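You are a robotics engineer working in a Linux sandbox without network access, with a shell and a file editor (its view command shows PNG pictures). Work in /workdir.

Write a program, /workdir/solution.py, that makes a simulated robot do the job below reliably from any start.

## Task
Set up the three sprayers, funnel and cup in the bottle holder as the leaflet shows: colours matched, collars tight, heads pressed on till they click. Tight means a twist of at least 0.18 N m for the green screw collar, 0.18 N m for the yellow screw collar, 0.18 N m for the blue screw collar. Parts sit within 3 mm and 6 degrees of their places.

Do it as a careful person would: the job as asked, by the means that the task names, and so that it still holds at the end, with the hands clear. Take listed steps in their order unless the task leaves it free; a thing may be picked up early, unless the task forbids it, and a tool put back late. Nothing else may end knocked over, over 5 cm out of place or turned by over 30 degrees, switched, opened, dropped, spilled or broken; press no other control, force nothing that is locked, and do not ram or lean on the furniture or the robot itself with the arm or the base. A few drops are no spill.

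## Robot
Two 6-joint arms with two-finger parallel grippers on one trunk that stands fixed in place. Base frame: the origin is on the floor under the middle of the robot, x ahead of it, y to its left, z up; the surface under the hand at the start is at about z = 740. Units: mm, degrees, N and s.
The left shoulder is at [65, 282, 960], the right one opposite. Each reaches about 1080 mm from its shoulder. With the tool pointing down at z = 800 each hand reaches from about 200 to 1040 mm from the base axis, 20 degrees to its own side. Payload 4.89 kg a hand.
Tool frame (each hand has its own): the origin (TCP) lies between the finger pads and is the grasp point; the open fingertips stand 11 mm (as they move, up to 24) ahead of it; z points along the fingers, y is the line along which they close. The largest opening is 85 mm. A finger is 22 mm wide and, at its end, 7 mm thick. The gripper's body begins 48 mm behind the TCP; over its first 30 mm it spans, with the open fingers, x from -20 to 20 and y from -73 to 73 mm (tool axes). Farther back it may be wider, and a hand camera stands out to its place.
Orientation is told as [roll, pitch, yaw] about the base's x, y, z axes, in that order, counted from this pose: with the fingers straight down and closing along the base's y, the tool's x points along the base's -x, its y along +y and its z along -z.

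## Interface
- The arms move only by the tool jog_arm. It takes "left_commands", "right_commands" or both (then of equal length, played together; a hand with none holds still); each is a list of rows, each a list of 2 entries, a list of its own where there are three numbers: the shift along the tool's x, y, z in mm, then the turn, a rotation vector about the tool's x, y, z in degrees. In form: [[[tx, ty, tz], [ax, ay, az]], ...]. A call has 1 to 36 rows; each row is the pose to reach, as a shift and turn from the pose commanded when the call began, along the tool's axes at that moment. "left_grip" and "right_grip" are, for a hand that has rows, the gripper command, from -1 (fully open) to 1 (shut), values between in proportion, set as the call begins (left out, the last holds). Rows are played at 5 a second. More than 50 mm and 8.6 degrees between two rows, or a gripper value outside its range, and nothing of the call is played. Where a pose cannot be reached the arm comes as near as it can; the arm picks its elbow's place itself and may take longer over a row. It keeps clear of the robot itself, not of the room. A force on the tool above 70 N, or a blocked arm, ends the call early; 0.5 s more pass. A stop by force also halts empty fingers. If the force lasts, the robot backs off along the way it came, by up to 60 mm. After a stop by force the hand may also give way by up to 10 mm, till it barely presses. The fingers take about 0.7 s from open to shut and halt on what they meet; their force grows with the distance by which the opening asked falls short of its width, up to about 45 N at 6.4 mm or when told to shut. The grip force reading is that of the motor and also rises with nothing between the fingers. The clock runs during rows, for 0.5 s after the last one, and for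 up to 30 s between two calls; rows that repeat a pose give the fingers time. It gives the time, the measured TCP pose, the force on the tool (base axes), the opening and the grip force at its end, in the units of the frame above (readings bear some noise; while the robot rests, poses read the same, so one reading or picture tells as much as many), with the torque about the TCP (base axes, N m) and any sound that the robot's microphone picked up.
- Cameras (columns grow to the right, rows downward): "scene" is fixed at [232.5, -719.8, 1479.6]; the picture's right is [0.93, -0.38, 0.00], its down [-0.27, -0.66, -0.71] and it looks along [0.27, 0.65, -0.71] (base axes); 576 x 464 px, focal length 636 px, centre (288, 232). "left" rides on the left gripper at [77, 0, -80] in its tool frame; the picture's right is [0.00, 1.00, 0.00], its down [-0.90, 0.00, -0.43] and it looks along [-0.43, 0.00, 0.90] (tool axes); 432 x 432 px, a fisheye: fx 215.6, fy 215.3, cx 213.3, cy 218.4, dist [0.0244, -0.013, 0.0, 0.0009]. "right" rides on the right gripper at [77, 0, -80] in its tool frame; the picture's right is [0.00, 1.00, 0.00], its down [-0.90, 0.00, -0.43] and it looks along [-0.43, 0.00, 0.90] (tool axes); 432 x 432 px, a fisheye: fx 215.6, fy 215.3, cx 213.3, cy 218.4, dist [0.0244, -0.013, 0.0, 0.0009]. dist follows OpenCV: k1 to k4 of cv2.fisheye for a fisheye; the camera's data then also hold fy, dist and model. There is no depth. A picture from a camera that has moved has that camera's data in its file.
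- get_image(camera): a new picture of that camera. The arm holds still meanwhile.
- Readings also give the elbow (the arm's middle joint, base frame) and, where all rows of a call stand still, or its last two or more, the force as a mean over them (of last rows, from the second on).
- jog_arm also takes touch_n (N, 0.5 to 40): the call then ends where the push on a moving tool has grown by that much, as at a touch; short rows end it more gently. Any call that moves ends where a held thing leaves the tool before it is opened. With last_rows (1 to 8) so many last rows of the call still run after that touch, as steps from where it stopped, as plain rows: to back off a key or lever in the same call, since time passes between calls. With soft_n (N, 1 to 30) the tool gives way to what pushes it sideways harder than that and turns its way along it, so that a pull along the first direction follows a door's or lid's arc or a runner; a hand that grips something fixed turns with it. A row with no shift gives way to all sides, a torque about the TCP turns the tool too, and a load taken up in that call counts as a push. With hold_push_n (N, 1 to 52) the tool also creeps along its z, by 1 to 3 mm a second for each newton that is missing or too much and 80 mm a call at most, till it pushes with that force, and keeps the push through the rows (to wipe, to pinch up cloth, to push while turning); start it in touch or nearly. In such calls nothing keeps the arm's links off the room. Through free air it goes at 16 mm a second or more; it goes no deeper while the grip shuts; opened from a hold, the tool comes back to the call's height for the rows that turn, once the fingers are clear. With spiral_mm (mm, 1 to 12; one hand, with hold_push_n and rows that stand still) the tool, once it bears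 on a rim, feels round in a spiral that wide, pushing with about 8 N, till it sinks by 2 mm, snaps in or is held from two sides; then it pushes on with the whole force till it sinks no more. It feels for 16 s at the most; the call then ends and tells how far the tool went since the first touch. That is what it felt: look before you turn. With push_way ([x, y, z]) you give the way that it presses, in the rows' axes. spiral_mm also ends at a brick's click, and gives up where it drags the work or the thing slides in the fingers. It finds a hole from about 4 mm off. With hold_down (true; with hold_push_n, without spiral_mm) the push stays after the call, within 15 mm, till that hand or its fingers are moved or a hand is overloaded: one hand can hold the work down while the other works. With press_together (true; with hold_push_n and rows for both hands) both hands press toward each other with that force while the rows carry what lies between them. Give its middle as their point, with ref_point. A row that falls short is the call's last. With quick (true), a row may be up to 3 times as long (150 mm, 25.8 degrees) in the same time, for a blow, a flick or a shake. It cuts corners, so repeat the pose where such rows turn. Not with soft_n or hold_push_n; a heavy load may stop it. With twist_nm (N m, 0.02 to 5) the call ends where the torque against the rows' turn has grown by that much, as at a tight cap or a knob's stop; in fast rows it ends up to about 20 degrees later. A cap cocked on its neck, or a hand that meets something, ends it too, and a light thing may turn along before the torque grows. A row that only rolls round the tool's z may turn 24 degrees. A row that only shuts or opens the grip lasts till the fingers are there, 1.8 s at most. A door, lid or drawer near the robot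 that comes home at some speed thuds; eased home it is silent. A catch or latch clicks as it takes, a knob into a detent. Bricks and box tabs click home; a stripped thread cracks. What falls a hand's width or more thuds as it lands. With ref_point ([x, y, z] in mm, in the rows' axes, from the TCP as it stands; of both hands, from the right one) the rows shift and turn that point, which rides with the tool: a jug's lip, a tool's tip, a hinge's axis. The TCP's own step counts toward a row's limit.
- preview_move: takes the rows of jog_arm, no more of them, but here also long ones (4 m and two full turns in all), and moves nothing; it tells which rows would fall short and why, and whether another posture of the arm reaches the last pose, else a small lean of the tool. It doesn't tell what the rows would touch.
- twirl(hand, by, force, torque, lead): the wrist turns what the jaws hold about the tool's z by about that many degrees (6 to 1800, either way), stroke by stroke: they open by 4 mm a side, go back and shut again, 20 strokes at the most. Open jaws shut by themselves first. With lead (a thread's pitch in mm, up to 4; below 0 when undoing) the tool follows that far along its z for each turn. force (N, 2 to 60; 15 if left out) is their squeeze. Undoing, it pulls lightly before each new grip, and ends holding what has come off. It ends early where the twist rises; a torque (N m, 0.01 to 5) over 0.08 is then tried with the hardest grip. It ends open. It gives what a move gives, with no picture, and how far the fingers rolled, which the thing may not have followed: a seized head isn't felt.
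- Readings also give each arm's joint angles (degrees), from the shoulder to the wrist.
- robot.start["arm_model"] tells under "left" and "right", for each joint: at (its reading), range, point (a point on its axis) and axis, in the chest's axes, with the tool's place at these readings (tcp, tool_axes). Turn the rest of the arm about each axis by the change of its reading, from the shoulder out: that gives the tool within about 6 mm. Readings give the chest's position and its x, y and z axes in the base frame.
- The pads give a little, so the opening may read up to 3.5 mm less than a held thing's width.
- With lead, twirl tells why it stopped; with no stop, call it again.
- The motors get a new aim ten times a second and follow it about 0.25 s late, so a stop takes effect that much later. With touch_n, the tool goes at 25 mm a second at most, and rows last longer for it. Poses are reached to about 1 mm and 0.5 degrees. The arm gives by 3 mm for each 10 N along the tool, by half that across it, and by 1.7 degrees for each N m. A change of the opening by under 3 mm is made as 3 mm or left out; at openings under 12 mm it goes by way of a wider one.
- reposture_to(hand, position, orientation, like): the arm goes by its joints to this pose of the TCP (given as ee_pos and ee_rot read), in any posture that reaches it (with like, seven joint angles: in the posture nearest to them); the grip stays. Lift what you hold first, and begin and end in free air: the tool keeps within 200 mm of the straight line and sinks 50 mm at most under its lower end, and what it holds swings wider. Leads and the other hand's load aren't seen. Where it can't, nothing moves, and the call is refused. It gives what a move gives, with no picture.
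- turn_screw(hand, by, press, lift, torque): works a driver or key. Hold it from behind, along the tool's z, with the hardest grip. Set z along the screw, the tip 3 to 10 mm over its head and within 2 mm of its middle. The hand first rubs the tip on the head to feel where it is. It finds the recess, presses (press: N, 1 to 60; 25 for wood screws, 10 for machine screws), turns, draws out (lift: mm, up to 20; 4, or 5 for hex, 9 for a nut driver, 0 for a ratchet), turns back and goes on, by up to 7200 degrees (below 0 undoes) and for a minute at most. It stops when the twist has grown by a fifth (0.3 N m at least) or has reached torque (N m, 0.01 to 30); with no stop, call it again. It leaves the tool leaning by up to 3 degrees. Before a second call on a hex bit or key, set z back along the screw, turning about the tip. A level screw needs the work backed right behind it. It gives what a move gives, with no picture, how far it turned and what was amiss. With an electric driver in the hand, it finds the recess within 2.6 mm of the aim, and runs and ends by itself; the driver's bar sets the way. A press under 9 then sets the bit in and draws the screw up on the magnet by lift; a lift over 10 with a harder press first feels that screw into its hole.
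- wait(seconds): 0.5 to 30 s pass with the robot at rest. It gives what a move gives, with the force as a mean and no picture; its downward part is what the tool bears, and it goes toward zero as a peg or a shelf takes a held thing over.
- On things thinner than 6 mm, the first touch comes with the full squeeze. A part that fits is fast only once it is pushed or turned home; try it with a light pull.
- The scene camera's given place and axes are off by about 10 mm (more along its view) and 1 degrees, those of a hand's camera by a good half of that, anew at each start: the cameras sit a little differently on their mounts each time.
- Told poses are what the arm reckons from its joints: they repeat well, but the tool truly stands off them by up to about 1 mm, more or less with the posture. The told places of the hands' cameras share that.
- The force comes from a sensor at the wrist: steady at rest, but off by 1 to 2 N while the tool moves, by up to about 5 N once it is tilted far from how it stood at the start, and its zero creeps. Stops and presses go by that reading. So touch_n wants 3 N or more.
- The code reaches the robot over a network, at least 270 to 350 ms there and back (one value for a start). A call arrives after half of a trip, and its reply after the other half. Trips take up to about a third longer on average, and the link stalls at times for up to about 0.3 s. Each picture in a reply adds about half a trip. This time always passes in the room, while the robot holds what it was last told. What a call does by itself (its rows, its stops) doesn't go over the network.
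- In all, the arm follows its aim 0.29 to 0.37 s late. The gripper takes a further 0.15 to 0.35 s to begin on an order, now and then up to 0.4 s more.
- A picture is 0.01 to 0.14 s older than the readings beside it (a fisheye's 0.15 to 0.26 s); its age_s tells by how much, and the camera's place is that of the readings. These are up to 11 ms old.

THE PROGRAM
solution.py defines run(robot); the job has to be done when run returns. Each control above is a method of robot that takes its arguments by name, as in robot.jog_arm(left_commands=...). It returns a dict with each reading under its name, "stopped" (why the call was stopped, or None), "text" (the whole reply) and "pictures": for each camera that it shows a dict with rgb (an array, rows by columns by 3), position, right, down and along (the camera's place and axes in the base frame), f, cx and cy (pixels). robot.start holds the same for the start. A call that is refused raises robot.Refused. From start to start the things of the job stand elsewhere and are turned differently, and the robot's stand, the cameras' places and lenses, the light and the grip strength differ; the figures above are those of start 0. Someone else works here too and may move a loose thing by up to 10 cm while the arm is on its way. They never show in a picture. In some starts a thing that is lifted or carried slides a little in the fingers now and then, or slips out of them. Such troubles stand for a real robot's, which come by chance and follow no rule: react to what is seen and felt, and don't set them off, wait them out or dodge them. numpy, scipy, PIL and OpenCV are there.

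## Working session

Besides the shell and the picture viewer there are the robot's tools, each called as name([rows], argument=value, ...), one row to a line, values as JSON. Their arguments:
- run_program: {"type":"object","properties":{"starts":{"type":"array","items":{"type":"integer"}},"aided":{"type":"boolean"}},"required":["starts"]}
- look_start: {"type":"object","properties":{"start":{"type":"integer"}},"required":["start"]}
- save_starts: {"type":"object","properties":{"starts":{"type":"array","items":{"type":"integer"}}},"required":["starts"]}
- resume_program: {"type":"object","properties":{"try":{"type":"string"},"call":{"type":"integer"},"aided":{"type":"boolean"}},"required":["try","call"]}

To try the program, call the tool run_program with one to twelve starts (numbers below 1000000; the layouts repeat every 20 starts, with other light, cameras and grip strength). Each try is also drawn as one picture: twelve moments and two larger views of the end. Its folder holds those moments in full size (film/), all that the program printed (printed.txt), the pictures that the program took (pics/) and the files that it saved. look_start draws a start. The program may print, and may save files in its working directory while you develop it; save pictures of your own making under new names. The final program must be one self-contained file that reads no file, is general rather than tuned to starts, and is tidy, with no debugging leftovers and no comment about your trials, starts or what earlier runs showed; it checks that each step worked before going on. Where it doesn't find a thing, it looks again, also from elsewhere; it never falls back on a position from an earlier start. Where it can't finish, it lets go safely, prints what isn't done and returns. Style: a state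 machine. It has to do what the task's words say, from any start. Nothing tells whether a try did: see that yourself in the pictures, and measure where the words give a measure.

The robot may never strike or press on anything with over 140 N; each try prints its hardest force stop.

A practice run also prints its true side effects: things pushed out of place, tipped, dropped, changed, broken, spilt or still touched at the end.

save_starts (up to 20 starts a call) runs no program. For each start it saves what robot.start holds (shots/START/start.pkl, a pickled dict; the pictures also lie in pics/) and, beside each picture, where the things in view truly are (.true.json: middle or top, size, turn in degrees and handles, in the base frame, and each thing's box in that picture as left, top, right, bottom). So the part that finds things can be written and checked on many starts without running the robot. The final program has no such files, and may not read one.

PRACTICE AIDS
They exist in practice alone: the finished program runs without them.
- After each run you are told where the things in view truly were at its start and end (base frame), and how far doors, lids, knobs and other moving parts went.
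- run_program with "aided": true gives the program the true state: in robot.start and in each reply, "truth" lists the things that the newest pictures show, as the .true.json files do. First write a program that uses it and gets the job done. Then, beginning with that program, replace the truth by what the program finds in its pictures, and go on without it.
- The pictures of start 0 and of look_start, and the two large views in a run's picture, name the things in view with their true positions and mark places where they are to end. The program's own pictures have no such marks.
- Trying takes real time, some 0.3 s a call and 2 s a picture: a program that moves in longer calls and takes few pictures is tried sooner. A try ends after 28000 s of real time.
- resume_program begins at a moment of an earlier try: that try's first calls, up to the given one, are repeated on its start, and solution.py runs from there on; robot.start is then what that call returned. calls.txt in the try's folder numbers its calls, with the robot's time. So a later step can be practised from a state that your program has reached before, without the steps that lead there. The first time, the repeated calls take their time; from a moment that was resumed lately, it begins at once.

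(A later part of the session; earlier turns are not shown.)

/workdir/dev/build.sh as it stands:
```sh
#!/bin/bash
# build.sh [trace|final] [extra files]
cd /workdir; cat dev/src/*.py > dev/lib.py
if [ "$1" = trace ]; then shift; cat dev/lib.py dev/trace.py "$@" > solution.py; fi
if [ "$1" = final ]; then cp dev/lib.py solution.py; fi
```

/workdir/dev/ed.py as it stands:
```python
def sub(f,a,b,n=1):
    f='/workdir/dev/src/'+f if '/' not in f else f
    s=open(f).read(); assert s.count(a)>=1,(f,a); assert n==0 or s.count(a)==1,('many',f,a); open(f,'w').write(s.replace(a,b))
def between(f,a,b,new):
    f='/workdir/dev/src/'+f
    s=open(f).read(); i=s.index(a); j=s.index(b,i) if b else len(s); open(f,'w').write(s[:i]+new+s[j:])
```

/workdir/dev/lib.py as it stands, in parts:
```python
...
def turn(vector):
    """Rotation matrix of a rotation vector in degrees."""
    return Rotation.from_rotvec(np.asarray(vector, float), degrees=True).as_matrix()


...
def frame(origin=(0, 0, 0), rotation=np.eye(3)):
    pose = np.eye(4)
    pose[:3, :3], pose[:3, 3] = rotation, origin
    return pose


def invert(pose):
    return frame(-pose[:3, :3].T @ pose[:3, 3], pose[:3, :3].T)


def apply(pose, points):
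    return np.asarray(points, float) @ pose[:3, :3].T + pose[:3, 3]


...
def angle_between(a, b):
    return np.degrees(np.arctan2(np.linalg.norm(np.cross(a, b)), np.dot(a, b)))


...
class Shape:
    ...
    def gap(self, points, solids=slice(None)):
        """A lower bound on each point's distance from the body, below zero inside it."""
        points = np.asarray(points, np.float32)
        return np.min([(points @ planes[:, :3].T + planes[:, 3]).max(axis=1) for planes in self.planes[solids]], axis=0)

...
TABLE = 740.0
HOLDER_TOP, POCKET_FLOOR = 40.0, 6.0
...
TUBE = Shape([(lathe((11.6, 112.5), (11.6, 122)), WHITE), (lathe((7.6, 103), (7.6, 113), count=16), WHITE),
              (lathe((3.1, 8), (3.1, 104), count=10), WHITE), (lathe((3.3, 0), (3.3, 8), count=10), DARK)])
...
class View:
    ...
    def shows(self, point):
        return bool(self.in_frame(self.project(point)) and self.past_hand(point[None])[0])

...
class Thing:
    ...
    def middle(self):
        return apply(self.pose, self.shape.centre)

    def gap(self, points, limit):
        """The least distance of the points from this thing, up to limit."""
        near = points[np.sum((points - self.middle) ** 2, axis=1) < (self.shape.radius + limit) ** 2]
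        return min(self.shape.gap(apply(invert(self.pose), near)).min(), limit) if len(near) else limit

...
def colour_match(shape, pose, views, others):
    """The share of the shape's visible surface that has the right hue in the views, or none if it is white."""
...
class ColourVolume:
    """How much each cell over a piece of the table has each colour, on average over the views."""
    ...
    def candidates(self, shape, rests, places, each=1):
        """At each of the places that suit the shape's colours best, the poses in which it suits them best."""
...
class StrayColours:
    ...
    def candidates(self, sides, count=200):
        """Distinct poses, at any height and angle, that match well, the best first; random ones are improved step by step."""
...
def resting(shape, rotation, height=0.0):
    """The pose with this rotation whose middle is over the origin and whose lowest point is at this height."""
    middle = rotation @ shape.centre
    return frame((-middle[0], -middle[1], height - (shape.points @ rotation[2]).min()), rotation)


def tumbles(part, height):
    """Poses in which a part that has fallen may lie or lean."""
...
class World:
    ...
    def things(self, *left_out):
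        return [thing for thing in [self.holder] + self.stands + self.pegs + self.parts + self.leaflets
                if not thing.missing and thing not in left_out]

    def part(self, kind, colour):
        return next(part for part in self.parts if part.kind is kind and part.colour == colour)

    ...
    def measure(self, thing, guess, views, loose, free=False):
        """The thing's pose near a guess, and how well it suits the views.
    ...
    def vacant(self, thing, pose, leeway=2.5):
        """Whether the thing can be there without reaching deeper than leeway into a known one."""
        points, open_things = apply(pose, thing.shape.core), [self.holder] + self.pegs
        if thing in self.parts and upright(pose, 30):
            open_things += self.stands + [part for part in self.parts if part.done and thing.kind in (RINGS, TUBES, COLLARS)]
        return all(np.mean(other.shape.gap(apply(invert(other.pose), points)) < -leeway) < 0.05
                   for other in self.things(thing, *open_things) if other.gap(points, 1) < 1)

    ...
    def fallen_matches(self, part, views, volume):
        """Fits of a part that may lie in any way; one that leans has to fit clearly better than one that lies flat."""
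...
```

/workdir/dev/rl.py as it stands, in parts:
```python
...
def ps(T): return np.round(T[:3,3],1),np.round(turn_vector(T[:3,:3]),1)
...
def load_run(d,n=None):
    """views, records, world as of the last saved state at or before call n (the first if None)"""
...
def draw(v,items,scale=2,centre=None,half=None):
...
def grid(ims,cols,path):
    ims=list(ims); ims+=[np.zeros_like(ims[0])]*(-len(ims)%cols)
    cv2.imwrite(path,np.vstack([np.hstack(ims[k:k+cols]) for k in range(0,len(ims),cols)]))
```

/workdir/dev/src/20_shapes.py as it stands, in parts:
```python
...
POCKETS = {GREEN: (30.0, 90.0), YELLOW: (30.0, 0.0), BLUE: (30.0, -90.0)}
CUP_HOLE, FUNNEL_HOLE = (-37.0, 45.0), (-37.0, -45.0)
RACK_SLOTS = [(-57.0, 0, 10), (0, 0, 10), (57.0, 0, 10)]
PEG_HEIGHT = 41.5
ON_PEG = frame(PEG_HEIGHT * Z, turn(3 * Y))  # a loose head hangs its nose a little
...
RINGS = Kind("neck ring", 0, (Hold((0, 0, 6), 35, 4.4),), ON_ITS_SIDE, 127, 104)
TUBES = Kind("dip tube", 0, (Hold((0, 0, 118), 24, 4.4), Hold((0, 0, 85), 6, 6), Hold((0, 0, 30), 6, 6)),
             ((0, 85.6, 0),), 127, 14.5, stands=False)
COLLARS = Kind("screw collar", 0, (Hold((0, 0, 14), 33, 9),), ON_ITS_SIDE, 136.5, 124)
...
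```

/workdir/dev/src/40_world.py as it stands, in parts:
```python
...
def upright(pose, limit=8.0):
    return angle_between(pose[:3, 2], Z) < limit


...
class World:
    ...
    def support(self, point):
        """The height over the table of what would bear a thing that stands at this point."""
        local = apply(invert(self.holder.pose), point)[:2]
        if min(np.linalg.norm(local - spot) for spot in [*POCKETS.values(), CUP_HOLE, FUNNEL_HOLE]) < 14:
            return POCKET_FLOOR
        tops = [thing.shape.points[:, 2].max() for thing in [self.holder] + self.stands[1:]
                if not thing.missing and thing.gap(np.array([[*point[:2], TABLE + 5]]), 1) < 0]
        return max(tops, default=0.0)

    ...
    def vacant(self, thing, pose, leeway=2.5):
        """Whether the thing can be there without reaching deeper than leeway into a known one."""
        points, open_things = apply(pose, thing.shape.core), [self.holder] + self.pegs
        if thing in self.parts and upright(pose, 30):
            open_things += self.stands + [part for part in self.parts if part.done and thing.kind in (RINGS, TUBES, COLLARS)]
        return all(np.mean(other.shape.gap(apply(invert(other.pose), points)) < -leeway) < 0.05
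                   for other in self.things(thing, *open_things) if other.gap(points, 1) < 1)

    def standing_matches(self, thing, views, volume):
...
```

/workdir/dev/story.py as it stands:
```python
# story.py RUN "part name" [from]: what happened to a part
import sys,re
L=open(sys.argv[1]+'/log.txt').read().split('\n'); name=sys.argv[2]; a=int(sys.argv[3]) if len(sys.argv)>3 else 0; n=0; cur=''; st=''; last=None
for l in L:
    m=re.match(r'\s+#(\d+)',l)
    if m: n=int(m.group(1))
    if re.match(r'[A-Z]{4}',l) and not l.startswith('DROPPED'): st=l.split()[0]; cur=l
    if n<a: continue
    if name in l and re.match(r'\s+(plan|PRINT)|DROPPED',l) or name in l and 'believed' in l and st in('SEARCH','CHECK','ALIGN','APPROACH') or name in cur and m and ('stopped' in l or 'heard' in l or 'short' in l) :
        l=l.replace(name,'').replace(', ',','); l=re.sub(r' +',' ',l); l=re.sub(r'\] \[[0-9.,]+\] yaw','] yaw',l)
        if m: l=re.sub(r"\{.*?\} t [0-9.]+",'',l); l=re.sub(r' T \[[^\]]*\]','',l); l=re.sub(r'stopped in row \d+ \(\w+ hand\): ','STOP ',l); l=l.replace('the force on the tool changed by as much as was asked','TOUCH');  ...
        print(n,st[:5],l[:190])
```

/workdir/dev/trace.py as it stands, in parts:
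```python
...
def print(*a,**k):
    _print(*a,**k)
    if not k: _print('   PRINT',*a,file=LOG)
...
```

View /workdir/v/a.png

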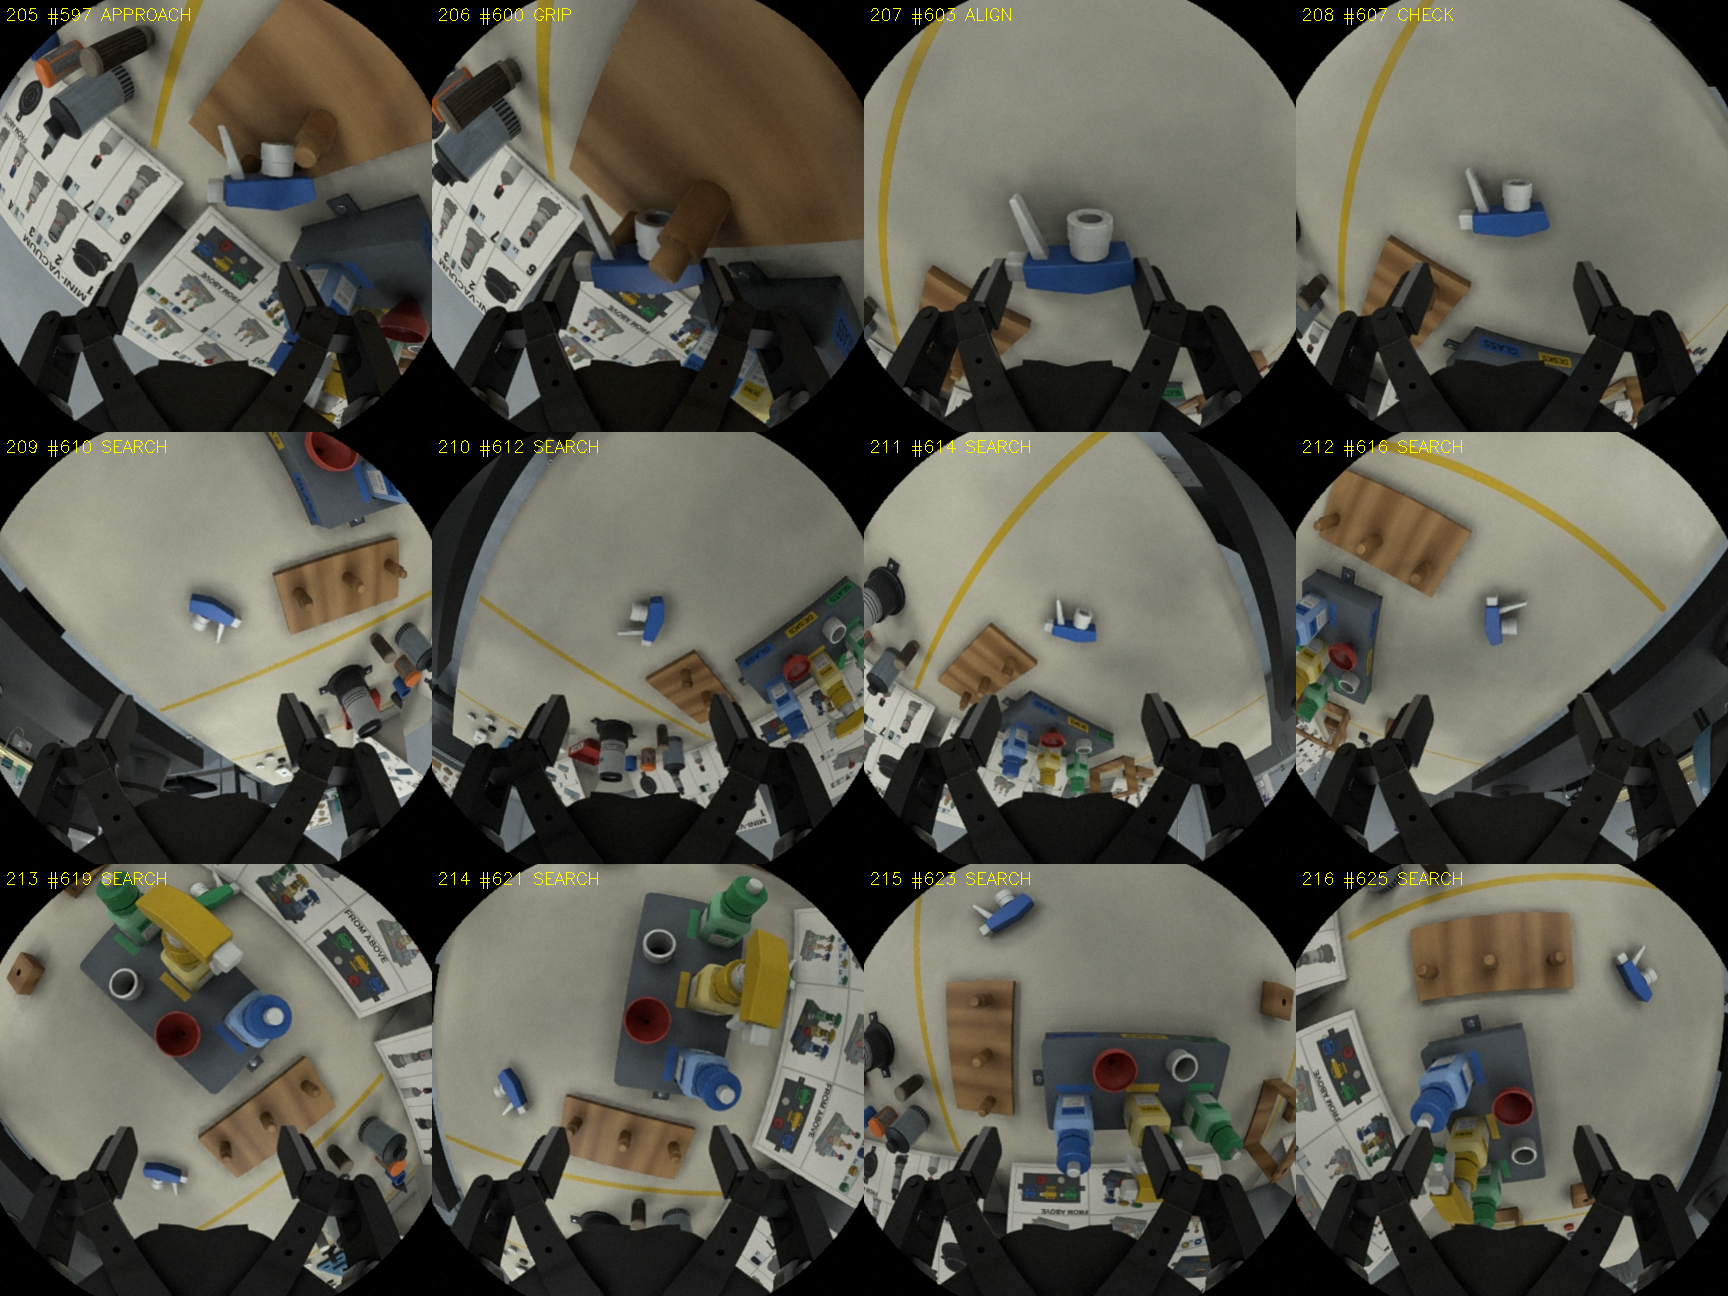

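```bash
cd /workdir/dev; cat src/30_vision.py
```

```text
# ---------------------------------------------------------------- cameras

CAMERA_MOUNT = frame((77, 0, -80), np.array([[0, -0.90328, -0.42905], [1, 0, 0], [0, -0.42905, 0.90328]]))
HUES = {GREEN: (205, 24), YELLOW: (279, 11), BLUE: (127, 22), RED: (353, 18), WOOD: (313, 14)}


def ramp(value, low, high):
    return np.clip((value - low) / (high - low), 0, 1)


def log_colour(rgb):
    """Red and blue against green, and brightness, as logarithms."""
    red, green, blue = np.moveaxis(np.log(np.maximum(rgb, 0) + 4.0), -1, 0)
    return np.stack([red - green, blue - green, (red + green + blue) / 3], axis=-1)


def hue_shares(tone):
    """How much each tone, taken against the table's, has each hue (last axis, 0 to 1)."""
    red, blue = tone[..., 0] + 0.02, tone[..., 1] - 0.04
    hue = np.degrees(np.arctan2(blue, red))
    vivid = ramp(np.hypot(red, blue), 0.14, 0.30) * ramp(tone[..., 2], -2.6, -2.1)
    return np.stack([vivid * ramp(np.abs(wrap(hue - middle)), width + 8, width) for middle, width in HUES.values()], -1)


def colour_level(tone, colour):
    """A level that falls by 1 or more from a thing of this colour to what lies around it."""
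    if colour == DARK:
        return -2.0 * tone[..., 2]
    if colour == WHITE:
        return 2.5 * tone[..., 2] - 3.0 * np.hypot(tone[..., 0] + 0.03, tone[..., 1] - 0.08)
    along, across = np.moveaxis(tone[..., :2] @ turn(HUES[colour][0] * Z)[:2, :2], -1, 0)
    return np.clip(6.0 * (along - np.abs(across)), -1.0, None)


@dataclass
class Camera:
    """What has been learnt about one hand's camera."""
    correction: np.ndarray = field(default_factory=frame)
    table_tint: np.ndarray = field(default_factory=lambda: np.zeros(2))
    margin: float = 7.0


class View:
    """One picture from a hand's fisheye camera."""

    def __init__(self, picture, camera, opening):
        self.camera, self.opening = camera, int(round(opening))
        self.rgb = np.ascontiguousarray(picture["rgb"])
        u, _, vt = np.linalg.svd(np.column_stack([picture["right"], picture["down"], picture["along"]]))
        self.told = frame(picture["position"], u @ vt)
        self.tool = self.told @ invert(CAMERA_MOUNT)
        self.focal = np.array([picture["f"], picture["fy"]])
        self.middle = np.array([picture["cx"], picture["cy"]])
        self.distortion = np.append(np.asarray(picture["dist"])[::-1], 1.0)

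    @property
    def pose(self):
        return self.told @ self.camera.correction

    @property
    def eye(self):
        return self.pose[:3, 3]

    def project(self, points):
        local = apply(invert(self.pose), points)
        across = np.hypot(local[..., 0], local[..., 1]) + 1e-9
        angle = np.arctan2(across, local[..., 2])
        bent = angle * np.polyval(self.distortion, np.minimum(angle, 1.5) ** 2)
        return (self.middle + self.focal * local[..., :2] * (bent / across)[..., None]).astype(np.float32)

    def rays(self):
        """The camera-frame ray through every fourth pixel."""
        height, width = self.rgb.shape[:2]
        spot = (np.stack(np.meshgrid(np.arange(1.5, width, 4), np.arange(1.5, height, 4)), -1) - self.middle) / self.focal
        bent = angle = np.linalg.norm(spot, axis=-1, keepdims=True)
        for _ in range(5):
            angle = bent / np.polyval(self.distortion, angle ** 2)
        return np.concatenate([unit(spot) * np.sin(angle), np.cos(angle)], axis=-1)

    def clear(self, things=()):
        """1 where the picture shows the room, 0 on the hand, on these things and outside the lens's circle."""
        mount = CAMERA_MOUNT @ self.camera.correction
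        rays = self.rays.reshape(-1, 3) @ mount[:3, :3].T
        depth, _ = hand_shape(self.opening).cast(mount[:3, 3] + 45 * rays, rays, self.camera.margin)
        clear = np.isinf(depth).reshape(self.rays.shape[:2]) & (self.rays[..., 2] > 0.53)
        clear = cv2.resize(clear.astype(np.float32), self.rgb.shape[1::-1], interpolation=cv2.INTER_LINEAR)
        for pixels in (self.project(apply(thing.pose, thing.shape.skin)) for thing in things):
            if self.in_frame(pixels).any():
                cv2.fillConvexPoly(clear, cv2.convexHull(pixels[self.in_frame(pixels)].astype(np.int32)), 0)
        return clear

    def expected(self, things):
        """Per pixel: how far off the nearest of these things is, and its colour (-1 if there is none)."""
        rays = self.rays.reshape(-1, 3) @ self.pose[:3, :3].T
        depths, colours = np.swapaxes([thing.shape.cast(apply(invert(thing.pose), self.eye), rays @ thing.pose[:3, :3], 1.0)
                                       for thing in things], 0, 1)
        colour = np.where(np.isinf(depths.min(axis=0)), -1, colours[depths.argmin(axis=0), np.arange(len(rays))])
        return [cv2.resize(layer.reshape(self.rays.shape[:2]).astype(np.float32), self.rgb.shape[1::-1],
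                           interpolation=cv2.INTER_NEAREST) for layer in (np.minimum(depths.min(axis=0), 1e4), colour)]

    def in_frame(self, pixels):
        size = np.array(self.rgb.shape[1::-1])
        inside = np.all((pixels > 3) & (pixels < size - 4), axis=-1)
        return inside & (np.linalg.norm((pixels - self.middle) / self.focal, axis=-1) < 1.03)

    def shows(self, point):
        return bool(self.in_frame(self.project(point)) and self.past_hand(point[None])[0])

    def unhidden(self, points, others):
        """Which points lie in the picture, hidden neither by the hand nor by the other things."""
        keep = self.in_frame(self.project(points))
        if keep.any():
            keep[keep] = self.past_hand(points[keep])
        for thing in others:
            keep &= ~thing.blocks(self.eye, points)
        return keep

    def past_hand(self, points):
        """Which points the hand itself does not hide."""
        to_tool = invert(self.tool)
        eye, local = apply(to_tool, self.eye), apply(to_tool, points)
        rays = unit(local - eye)
        depth, _ = hand_shape(self.opening).cast(eye + 45 * rays, rays, self.camera.margin)
        return depth + 45 > np.linalg.norm(local - eye, axis=1)

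    def sample(self, image, pixels):
        return cv2.remap(image, pixels, None, cv2.INTER_LINEAR)

    def image(self):
        return self.rgb.astype(np.float32)

    def table_light(self):
        tone = log_colour(cv2.blur(self.image, (5, 5))[::4, ::4])
        alike = np.linalg.norm(tone[..., :2] - self.camera.table_tint, axis=-1) < 0.05
        light = tone[alike & (tone[..., 2] > 3.8), 2]
        return np.median(light) if len(light) > 50 else np.percentile(tone[..., 2], 85)

    def tone(self, rgb):
        return log_colour(rgb) - np.append(self.camera.table_tint, self.table_light).astype(np.float32)

    def shares(self):
        """Per pixel: the share of each colour, and last how clear the pixel is."""
        tone = self.tone(cv2.GaussianBlur(self.image, (0, 0), 0.8))
        hues = hue_shares(tone)
        around = cv2.medianBlur(np.clip(tone[..., 2] * 60 + 190, 0, 255).astype(np.uint8), 41)
        lighter, pale = tone[..., 2] - (around - 190.0) / 60, ramp(np.hypot(tone[..., 0], tone[..., 1] - 0.06), 0.3, 0.15)
        shares = np.dstack([hues, pale * ramp(lighter, 0.03, 0.2), pale * ramp(lighter, -0.1, -0.5), np.ones_like(pale)])
        return (shares * self.clear()[..., None]).astype(np.float32)

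    def bare(self):
        """1 where the picture shows the plain table."""
        tone = self.tone(cv2.GaussianBlur(self.image, (0, 0), 1.5))
        plain = (np.hypot(tone[..., 0], tone[..., 1]) < 0.06) & (np.hypot(*np.gradient(tone[..., 2])) < 0.025)
        return cv2.erode((plain & (tone[..., 2] > -1.0)) * self.clear(), np.ones((3, 3)))


def table_grid(xs, ys):
    return np.stack(np.meshgrid(xs, ys, [TABLE], indexing="ij"), -1)[:, :, 0]


def learn_table_tint(camera, views):
    """The commonest tint on the table's plane is the table's own, as this camera renders it."""
    grid = table_grid(np.arange(300, 800, 6), np.arange(-450, 450, 6))
    tones = np.vstack([log_colour(view.sample(cv2.blur(view.image, (5, 5)), pixels))[view.sample(view.clear(), pixels) == 1]
                       for view in views if view.camera is camera for pixels in [view.project(grid)]])
    tints = tones[tones[:, 2] > np.percentile(tones[:, 2], 40), :2]
    camera.table_tint = np.median(tints, axis=0)
    for radius in (0.1, 0.05, 0.05):
        camera.table_tint = tints[np.linalg.norm(tints - camera.table_tint, axis=1) < radius].mean(axis=0)


@dataclass(eq=False)
class Thing:
    name: str
    shape: Shape
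    pose: np.ndarray = None
    sides: int = 0
    missing: bool = True

    @property
    def middle(self):
        return apply(self.pose, self.shape.centre)

    def gap(self, points, limit):
        """The least distance of the points from this thing, up to limit."""
        near = points[np.sum((points - self.middle) ** 2, axis=1) < (self.shape.radius + limit) ** 2]
        return min(self.shape.gap(apply(invert(self.pose), near)).min(), limit) if len(near) else limit

    def blocks(self, eye, points):
        """Which points this thing hides from eye."""
        rays, to_here = unit(points - eye), self.middle - eye
        near = np.linalg.norm(np.cross(rays, to_here), axis=1) < self.shape.radius + 1
        if near.any():
            depth, _ = self.shape.cast(apply(invert(self.pose), eye), rays[near] @ self.pose[:3, :3], 0.7)
            near[near] = depth < np.linalg.norm(points[near] - eye, axis=1) - 3
        return near


@dataclass
class Edges:
    """Outline points of a model, and how far out along their normals the picture has an edge."""
    points: np.ndarray
    normals: np.ndarray
    colours: np.ndarray
    offsets: np.ndarray
    strengths: np.ndarray
    pixel: np.ndarray

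    def weights(self, reach):
        miss = self.offsets / self.pixel / max(0.25 * reach, 0.5)
        return self.strengths / (1 + miss ** 2) ** 2 / (0.6 * self.pixel) ** 2

    def slopes(self, pivot):
        """How the offsets follow a shift (mm) and a turn about pivot (degrees)."""
        return np.hstack([self.normals, np.radians(np.cross(self.points - pivot, self.normals))])

    def support(self):
        """About how many of the points lie right on an edge."""
        return np.sum(ramp(self.strengths, 0.05, 0.3) * np.exp(-0.5 * (self.offsets / self.pixel / 0.6) ** 2))

    def hits(self):
        return ramp(self.strengths, 0.05, 0.4) * ramp(np.abs(self.offsets / self.pixel), 1.5, 0.7)


def find_edges(view, shape, pose, reach, others=()):
    """Searches the picture for the shape's outline, up to reach pixels from where it is expected."""
    eye = view.eye
    spacing = np.linalg.norm(apply(pose, shape.centre) - eye) / view.focal[0] * max(1.5, shape.radius / 30)
    points, normals, colours = shape.outline(apply(invert(pose), eye), spacing)
    points, normals = apply(pose, points), normals @ pose[:3, :3].T
    keep = view.unhidden(points, others)
    points, normals, colours = points[keep], normals[keep], colours[keep]
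    pixel = np.linalg.norm(points - eye, axis=1) / view.focal[0]
    if not len(points):
        return Edges(points, normals, colours, pixel, pixel, pixel)

    steps = np.arange(-reach - 2, reach + 2.1, 0.5)
    probes = points[:, None] + normals[:, None] * (pixel[:, None] * steps)[..., None]
    rgb = ndimage.gaussian_filter1d(view.sample(view.image, view.project(probes)), 1.0, axis=1, mode="nearest")
    rows = np.arange(len(points))
    level = np.zeros(rgb.shape[:2])
    for colour in set(colours):
        level[colours == colour] = colour_level(view.tone(rgb[colours == colour]), colour)
    change = np.linalg.norm(rgb[:, 4:-2] - rgb[:, 2:-4], axis=2)
    fitting = np.clip(level[:, :-8] - level[:, 8:], 0, 1)
    peak = (change[:, 1:-1] >= change[:, :-2]) & (change[:, 1:-1] >= change[:, 2:])
    strength = peak * fitting * ramp(change[:, 1:-1], 1.5, 10)
    best = np.argmax(strength * change[:, 1:-1] ** 0.3 * np.exp(-0.5 * (steps[4:-4] / reach) ** 2), axis=1)
    before, at, after = (change[rows, best + k] for k in range(3))
    fine = np.clip(0.5 * (before - after) / np.minimum(before - 2 * at + after, -1e-6), -0.5, 0.5)
    return Edges(points, normals, colours, (steps[4 + best] + 0.5 * fine) * pixel, strength[rows, best], pixel)


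class Tracing:
    """A shape's outline just as one picture shows it; it stands in for the shape where small moves are to be told."""

    def __init__(self, view, shape, pose):
        self.centre, self.radius = shape.centre, shape.radius
        edges = find_edges(view, shape, pose, 3)
        plain = edges.strengths > 0.2
        self.points = apply(invert(pose), edges.points + edges.normals * edges.offsets[:, None])[plain]
        self.normals, self.colours = edges.normals[plain] @ pose[:3, :3], edges.colours[plain]

    def outline(self, eye, spacing):
        return self.points, self.normals, self.colours


def agreement(found):
    """The share of the outline's points that lie on an edge of the right colour."""
    hits = np.concatenate([edges.hits() for edges in found] + [np.zeros(8)])
    return float(hits.mean())


def colour_match(shape, pose, views, others):
    """The share of the shape's visible surface that has the right hue in the views, or none if it is white."""
    matches = [np.zeros(2)]
    for view in views:
        eye = apply(invert(pose), view.eye)
        rays = unit(shape.core - eye)
        depth, colours = shape.cast(eye, rays)
        points = apply(pose, eye + rays * depth[:, None])
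        keep = view.unhidden(points, others)
        if keep.any():
            hues = hue_shares(view.tone(view.sample(view.image, view.project(points[keep])[None])[0]))
            shares = np.column_stack([hues, 1 - hues.max(axis=1), 1 - hues.max(axis=1)])
            matches.append(shares[np.arange(len(shares)), colours[keep]])
    return float(np.concatenate(matches).mean())


def fit_pose(shape, guess, views, spread, reaches, others=(), about=None):
    """Moves a shape onto its edges in the views.

    spread tells how far it may lie off the guess (mm, degrees), along and around the axes of the frame about.
    """
    about = frame(guess[:3, 3]) if about is None else about
    axes, stiffness = about[:3, :3], 1 / np.square(spread)
    pose, off = guess, np.zeros(6)
    for reach in reaches:
        found = [find_edges(view, shape, pose, reach, others) for view in views]
        matrix, pull = np.diag(stiffness), -stiffness * off
        for edges in found:
            slopes = (edges.slopes(apply(about, off[:3])).reshape(-1, 2, 3) @ axes).reshape(-1, 6)
            weights = edges.weights(reach)
            matrix = matrix + slopes.T @ (slopes * weights[:, None])
            pull = pull + slopes.T @ (weights * edges.offsets)
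        off = off + np.linalg.solve(matrix, pull)
        pose = about @ frame(off[:3], turn(off[3:])) @ invert(about) @ guess
    return pose, found


def refine_cameras(views, holder, reach):
    """One step towards the holder's pose and the error of each camera's mount; returns the new pose and the step's size."""
    cameras = list({id(view.camera): view.camera for view in views}.values())
    spread = np.array([100, 100, 0.01, 0.003, 0.003, 30] + [5, 5, 10, 0.7, 0.7, 0.7] * len(cameras))
    errors = [np.append(camera.correction[:3, 3], turn_vector(camera.correction[:3, :3])) for camera in cameras]
    matrix, pull = np.diag(1 / spread ** 2), -np.concatenate([np.zeros(6)] + errors) / spread ** 2
    for view in views:
        edges = find_edges(view, HOLDER, holder, reach)
        slopes = np.zeros((len(edges.points), 1 + len(cameras), 6))
        slopes[:, 0] = edges.slopes(holder[:3, 3])
        own = 1 + [camera is view.camera for camera in cameras].index(True)
        slopes[:, own] = -(edges.slopes(view.eye).reshape(-1, 2, 3) @ view.pose[:3, :3]).reshape(-1, 6)
        slopes, weights = slopes.reshape(-1, len(spread)), edges.weights(reach)
        matrix += slopes.T @ (slopes * weights[:, None])
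        pull += slopes.T @ (weights * edges.offsets)
    steps = np.linalg.solve(matrix, pull).reshape(-1, 6)
    for camera, step in zip(cameras, steps[1:]):
        camera.correction = camera.correction @ frame(step[:3], turn(step[3:]))
    return frame(holder[:3, 3] + steps[0, :3], turn(steps[0, 3:]) @ holder[:3, :3]), np.abs(steps).max()


def fit_cameras(views, holder):
    """Finds the holder's pose and the error of each camera's mount together; returns the pose and each view's fit."""
    for reach in (24, 16, 10, 5, 3, 2):
        for _ in range(15):
            holder, step = refine_cameras(views, holder, reach)
            if step < 0.02 * reach:
                break
    return holder, [agreement([find_edges(view, HOLDER, holder, 2)]) for view in views]
```

```bash
cd /workdir/dev; export OMP_NUM_THREADS=1; cat > /tmp/q1.py <<'E'
from rl import *
V,R,W=load_run('/workdir/runs/021_start3',607); part=[p for p in W.parts if p.name=='blue spray head'][0]; part.tries=2
views=V[209:213]; 
pose,s=W.measure(part,part.pose,views,3); print('true',ps(pose),s, colour_match(part.shape,pose,views,W.things(part)))
vol=ColourVolume(views,part.middle[:2]-230,part.middle[:2]+230)
fits=W.fallen_matches(part,views,vol)
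for p,s in sorted(fits,key=lambda f:-f[1])[:12]: print(apply(p,part.shape.centre),round(angle_between(p[:3,2],Z)),'%.2f'%s,W.vacant(part,p))
grid([draw(v,[(part.shape,pose)],3,part.middle,50) for v in views],4,'/workdir/v/a.png')
E
PYTHONPATH=$PYTHONPATH:/workdir/dev python /tmp/q1.py
```

```text
true (array([ 392.4, -176.4,  751.7]), array([-81. ,  46.6, -46.6])) 0.7617663264484006 0.9788555177153596
[613.24 -89.75 751.74] 90 0.80 True
[ 410.53 -178.58  751.84] 90 0.76 True
[613.26 -89.4  751.76] 89 0.75 True
[612.26 -88.16 753.65] 93 0.72 True
[611.28 -86.8  751.76] 90 0.70 True
[613.58 -85.25 750.79] 90 0.69 True
[ 410.46 -178.58  752.03] 91 0.69 True
[ 410.46 -178.59  752.02] 91 0.69 True
[ 410.46 -178.58  752.04] 91 0.69 True
[ 410.46 -178.58  752.03] 91 0.69 True
[ 410.47 -178.58  752.05] 91 0.69 True
[ 410.48 -178.58  752.08] 91 0.69 True
```

```bash
cd /workdir/dev; python - <<'E'
from ed import *
sub('20_shapes.py','''CUP_HOLE, FUNNEL_HOLE = (-37.0, 45.0), (-37.0, -45.0)
''','''CUP_HOLE, FUNNEL_HOLE = (-37.0, 45.0), (-37.0, -45.0)
HOLES = [(spot, 22.5) for spot in POCKETS.values()] + [(CUP_HOLE, 18.1), (FUNNEL_HOLE, 6.0)]  # with their half widths
''')
sub('40_world.py','''        points, open_things = apply(pose, thing.shape.core), [self.holder] + self.pegs
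        if thing in self.parts and upright(pose, 30):
            open_things += self.stands + [part for part in self.parts if part.done and thing.kind in (RINGS, TUBES, COLLARS)]
        return all(np.mean(other.shape.gap(apply(invert(other.pose), points)) < -leeway) < 0.05
                   for other in self.things(thing, *open_things) if other.gap(points, 1) < 1)
''','''        def overlap(other):
            local = apply(invert(other.pose), points)
            holes = [np.abs(local[:, :2] - spot).max(axis=1) < half + leeway for spot, half in HOLES if other is self.holder]
            return np.mean((other.shape.gap(local) < -leeway) & ~np.any(holes, axis=0))

        points, open_things = apply(pose, thing.shape.core), list(self.pegs)
        if thing in self.parts and upright(pose, 30):
            open_things += self.stands + [part for part in self.parts if part.done and thing.kind in (RINGS, TUBES, COLLARS)]
        return all(overlap(other) < 0.05 for other in self.things(thing, *open_things) if other.gap(points, 1) < 1)
''')
sub('40_world.py','''        if min(np.linalg.norm(local - spot) for spot in [*POCKETS.values(), CUP_HOLE, FUNNEL_HOLE]) < 14:''','''        if min(np.linalg.norm(local - spot) for spot, _ in HOLES) < 14:''')
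E
bash build.sh; for r in 11 12 14; do echo == $r; python story.py ../runs/021_start$r "green dip tube" | cut -c1-170 | head -12; done;  python story.py ../runs/021_start4 "blue dip tube" | cut -c1-170 | head
```

```text
== 11
173 CHOOS  plan 0.01 left pick [769. 323.2 887.7] hold [ 0 0 118] 24 leans [0,0] place 0.0 [679.7 90. 754.5] tilt 0
175 APPRO  believed [769.2 323. 811. ] tilt 0 truth [770.0,323.0,811.0] yaw -72.0 tilt 0
181 CARRY  #181 jog_arm left 5  [678.7,90.1,1038.8] [0.2,-0.1,-14.7] F [-0.6,-0.5,0.7] op 31.8 heard: thud
181 CARRY DROPPED 12/19 [679.6 90.4 901. ]
181 CARRY  PRINT The is not in the fingers.
288 SEARC  believed [679.3 -0.5 815.5] tilt 0 truth [660.0,247.0,749.0] yaw 54.0 tilt 87
288 CHOOS  plan 0.07 left pick [679.3 -0.5 892.2] hold [ 0 0 118] 24 leans [0,0] place 0.0 [679.7 90. 754.5] tilt 0
290 APPRO  PRINT The is no longer where it was.
290 APPRO  believed [679.3 -0.5 815.5] tilt 0 MISSING truth [660.0,247.0,749.0] yaw 54.0 tilt 87
505 SEARC  PRINT GAVE UP the was not found
505 SEARC  believed [676.8 0.5 815.5] tilt 0 MISSING truth [660.0,247.0,749.0] yaw 54.0 tilt 87
== 12
192 CHOOS  plan 0.09 left pick [774.9 268.3 887.5] hold [ 0 0 118] 24 leans [0,0] place 0.0 [729.7 39.4 754.5] tilt 0
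194 APPRO  believed [774.7 268.5 810.8] tilt 0 truth [776.0,269.0,811.0] yaw -82.0 tilt 0
200 CARRY  #200 jog_arm left 5  [732.7,40.0,1018.5] [0.1,0.3,-14.8] F [0.2,-0.3,0.3] op 31.8 heard: thud
200 CARRY DROPPED 13/18 [731.3 40.6 880.4]
200 CARRY  PRINT The is not in the fingers.
241 SEARC  believed [ 730. -140.5 815.4] tilt 0 truth [592.0,176.0,748.0] yaw -27.0 tilt 86
241 CHOOS  plan 0.24 right pick [ 730. -140.5 892.2] hold [ 0 0 118] 24 leans [0,0] place 0.0 [729.7 39.4 754.5] tilt 0
243 APPRO  PRINT The is no longer where it was.
243 APPRO  believed [ 730. -140.5 815.4] tilt 0 MISSING truth [592.0,176.0,748.0] yaw -27.0 tilt 86
341 SEARC  believed [ 730. -140.4 815.4] tilt 0 truth [592.0,176.0,748.0] yaw -27.0 tilt 86
341 CHOOS  plan 0.24 right pick [ 730. -140.4 892.2] hold [ 0 0 118] 24 leans [0,0] place 0.0 [729.7 39.4 754.5] tilt 0
343 APPRO  PRINT The is no longer where it was.
== 14
328 CHOOS  plan 0.34 left pick [879.2 179.8 887.6] hold [ 0 0 118] 24 leans [0,0] place 0.0 [680.7 -9.9 754.5] tilt 0
330 APPRO  believed [879.3 179.7 810.8] tilt 0 truth [879.0,180.0,811.0] yaw -82.0 tilt 0
336 CARRY  #336 jog_arm left 5  [711.3,18.7,1036.2] [0.2,-0.3,-26.1] F [-0.5,0.1,0.8] op 31.8 heard: thud
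336 CARRY DROPPED 11/20 [712.3 18.7 898.2]
336 CARRY  PRINT The is not in the fingers.
573 SEARC  PRINT GAVE UP the was not found
573 SEARC  believed [ 587. -228.6 785.5] tilt 45 MISSING truth [680.0,-100.0,816.0] yaw -155.0 tilt 0
263 CHOOS  plan 0.13 left pick [656.2 349.5 888.9] hold [ 0 0 118] 24 leans [0,0] place 0.0 [678.7 -40.1 754.5] tilt 0
265 APPRO  believed [655.6 349.7 812.1] tilt 0 truth [658.0,350.0,811.0] yaw -90.0 tilt 0
271 ALIGN  believed [677.9 -39.8 943.4] tilt 0 truth [681.0,-41.0,942.0] yaw -120.0 tilt 0
273 INSER  #273 jog_arm left 17  [677.0,-39.6,893.3] [-0.2,0.3,-30.1] F [0.3,-0.7,1.5] op 23.5 STOP TOUCH
276 CHECK  believed [677.2 -40.1 815.5] tilt 0 truth [679.0,-41.0,816.0] yaw -120.0 tilt 0
761 SEARC  PRINT GAVE UP the was not found
761 SEARC  believed [601.8 496.4 768.9] tilt 65 MISSING truth [680.0,141.0,816.0] yaw -104.0 tilt 0
```

```bash
cd /workdir/dev; export OMP_NUM_THREADS=1; cat > /tmp/q2.py <<'E'
from rl import *
ims=[]
for run,n,c in (('021_start11',183,(660,247,749)),('021_start12',202,(592,176,748)),('021_start14',338,(755,37,748))):
    V,R,W=load_run('/workdir/runs/'+run,n); part=[p for p in W.parts if p.name=='green dip tube'][0]; part.tries=1
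    idx=[i for i,r in enumerate(R) if r['state']=='SEARCH' and r['part']==part.name][:4]; views=[V[i] for i in idx]
    print(run,idx,[(t['centre'],t.get('yaw'),t.get('tilt')) for t in R[idx[0]]['truth'] if t['name']=='dip tube'],[v.shows(np.array(c,float)) for v in views])
    fits=[W.measure(part,frame((c[0],c[1],TABLE))@resting(TUBE,turn(y*Z)@turn(85.6*Y)),views,7) for y in range(0,360,8)]
    pose,s=max(fits,key=lambda f:f[1]); print(' best near truth',apply(pose,TUBE.centre),s)
    vol=ColourVolume(views,part.middle[:2]-230,part.middle[:2]+230)
    cands=vol.candidates(part.shape, tumbles(part, 0) + tumbles(part, HOLDER_TOP)[::2], 12, 1)
    print(' cands',[apply(p,TUBE.centre).round().tolist() for p in cands])
    ims+=[draw(v,[(TUBE,pose)] if k%2 else [],2,c,100) for k,v in enumerate(views)]
grid(ims,4,'/workdir/v/a.png')
E
PYTHONPATH=$PYTHONPATH:/workdir/dev python /tmp/q2.py
```

```text
021_start11 [66, 67, 68, 69] [([661.0, 289.0, 811.0], -72.0, 0), ([716.0, 306.0, 811.0], -72.0, 0), ([660.0, 247.0, 749.0], 54.0, 87)] [True, True, True, False]
 best near truth [660.23 246.81 748.48] 0.7417872316942498
 cands [[792.0, -116.0, 791.0], [840.0, 64.0, 772.0], [795.0, 7.0, 791.0], [837.0, -14.0, 791.0], [819.0, 34.0, 791.0], [852.0, 235.0, 791.0], [861.0, -8.0, 791.0], [837.0, -14.0, 791.0], [831.0, -95.0, 791.0], [834.0, -125.0, 801.0], [816.0, -71.0, 791.0], [831.0, -95.0, 791.0]]
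021_start12 [70, 71, 72, 73] [([719.0, 261.0, 811.0], -82.0, 0), ([592.0, 176.0, 748.0], -27.0, 86), ([832.0, 277.0, 811.0], -82.0, 0)] [True, True, True, False]
 best near truth [591.46 175.99 748.3 ] 0.7138460116767288
 cands [[838.0, -166.0, 791.0], [916.0, -28.0, 791.0], [889.0, -10.0, 791.0], [907.0, -187.0, 791.0], [838.0, -166.0, 791.0], [838.0, -163.0, 791.0], [841.0, -55.0, 791.0], [847.0, -31.0, 791.0], [868.0, -22.0, 791.0], [868.0, -22.0, 791.0], [847.0, -31.0, 791.0], [877.0, -148.0, 791.0]]
021_start14 [125, 126, 127, 128] [([680.0, -100.0, 816.0], -155.0, 0), ([823.0, 172.0, 811.0], -82.0, 0), ([755.0, 32.0, 748.0], -165.0, 86)] [True, True, True, True]
 best near truth [755.31  34.36 748.36] 0.4735531290045564
 cands [[755.0, 32.0, 748.0], [797.0, -100.0, 791.0], [842.0, -49.0, 791.0], [797.0, -181.0, 791.0], [869.0, -73.0, 791.0], [797.0, -181.0, 791.0], [857.0, -97.0, 791.0], [890.0, -205.0, 786.0], [842.0, -49.0, 791.0], [821.0, -127.0, 791.0], [857.0, -157.0, 791.0], [836.0, -205.0, 801.0]]
```

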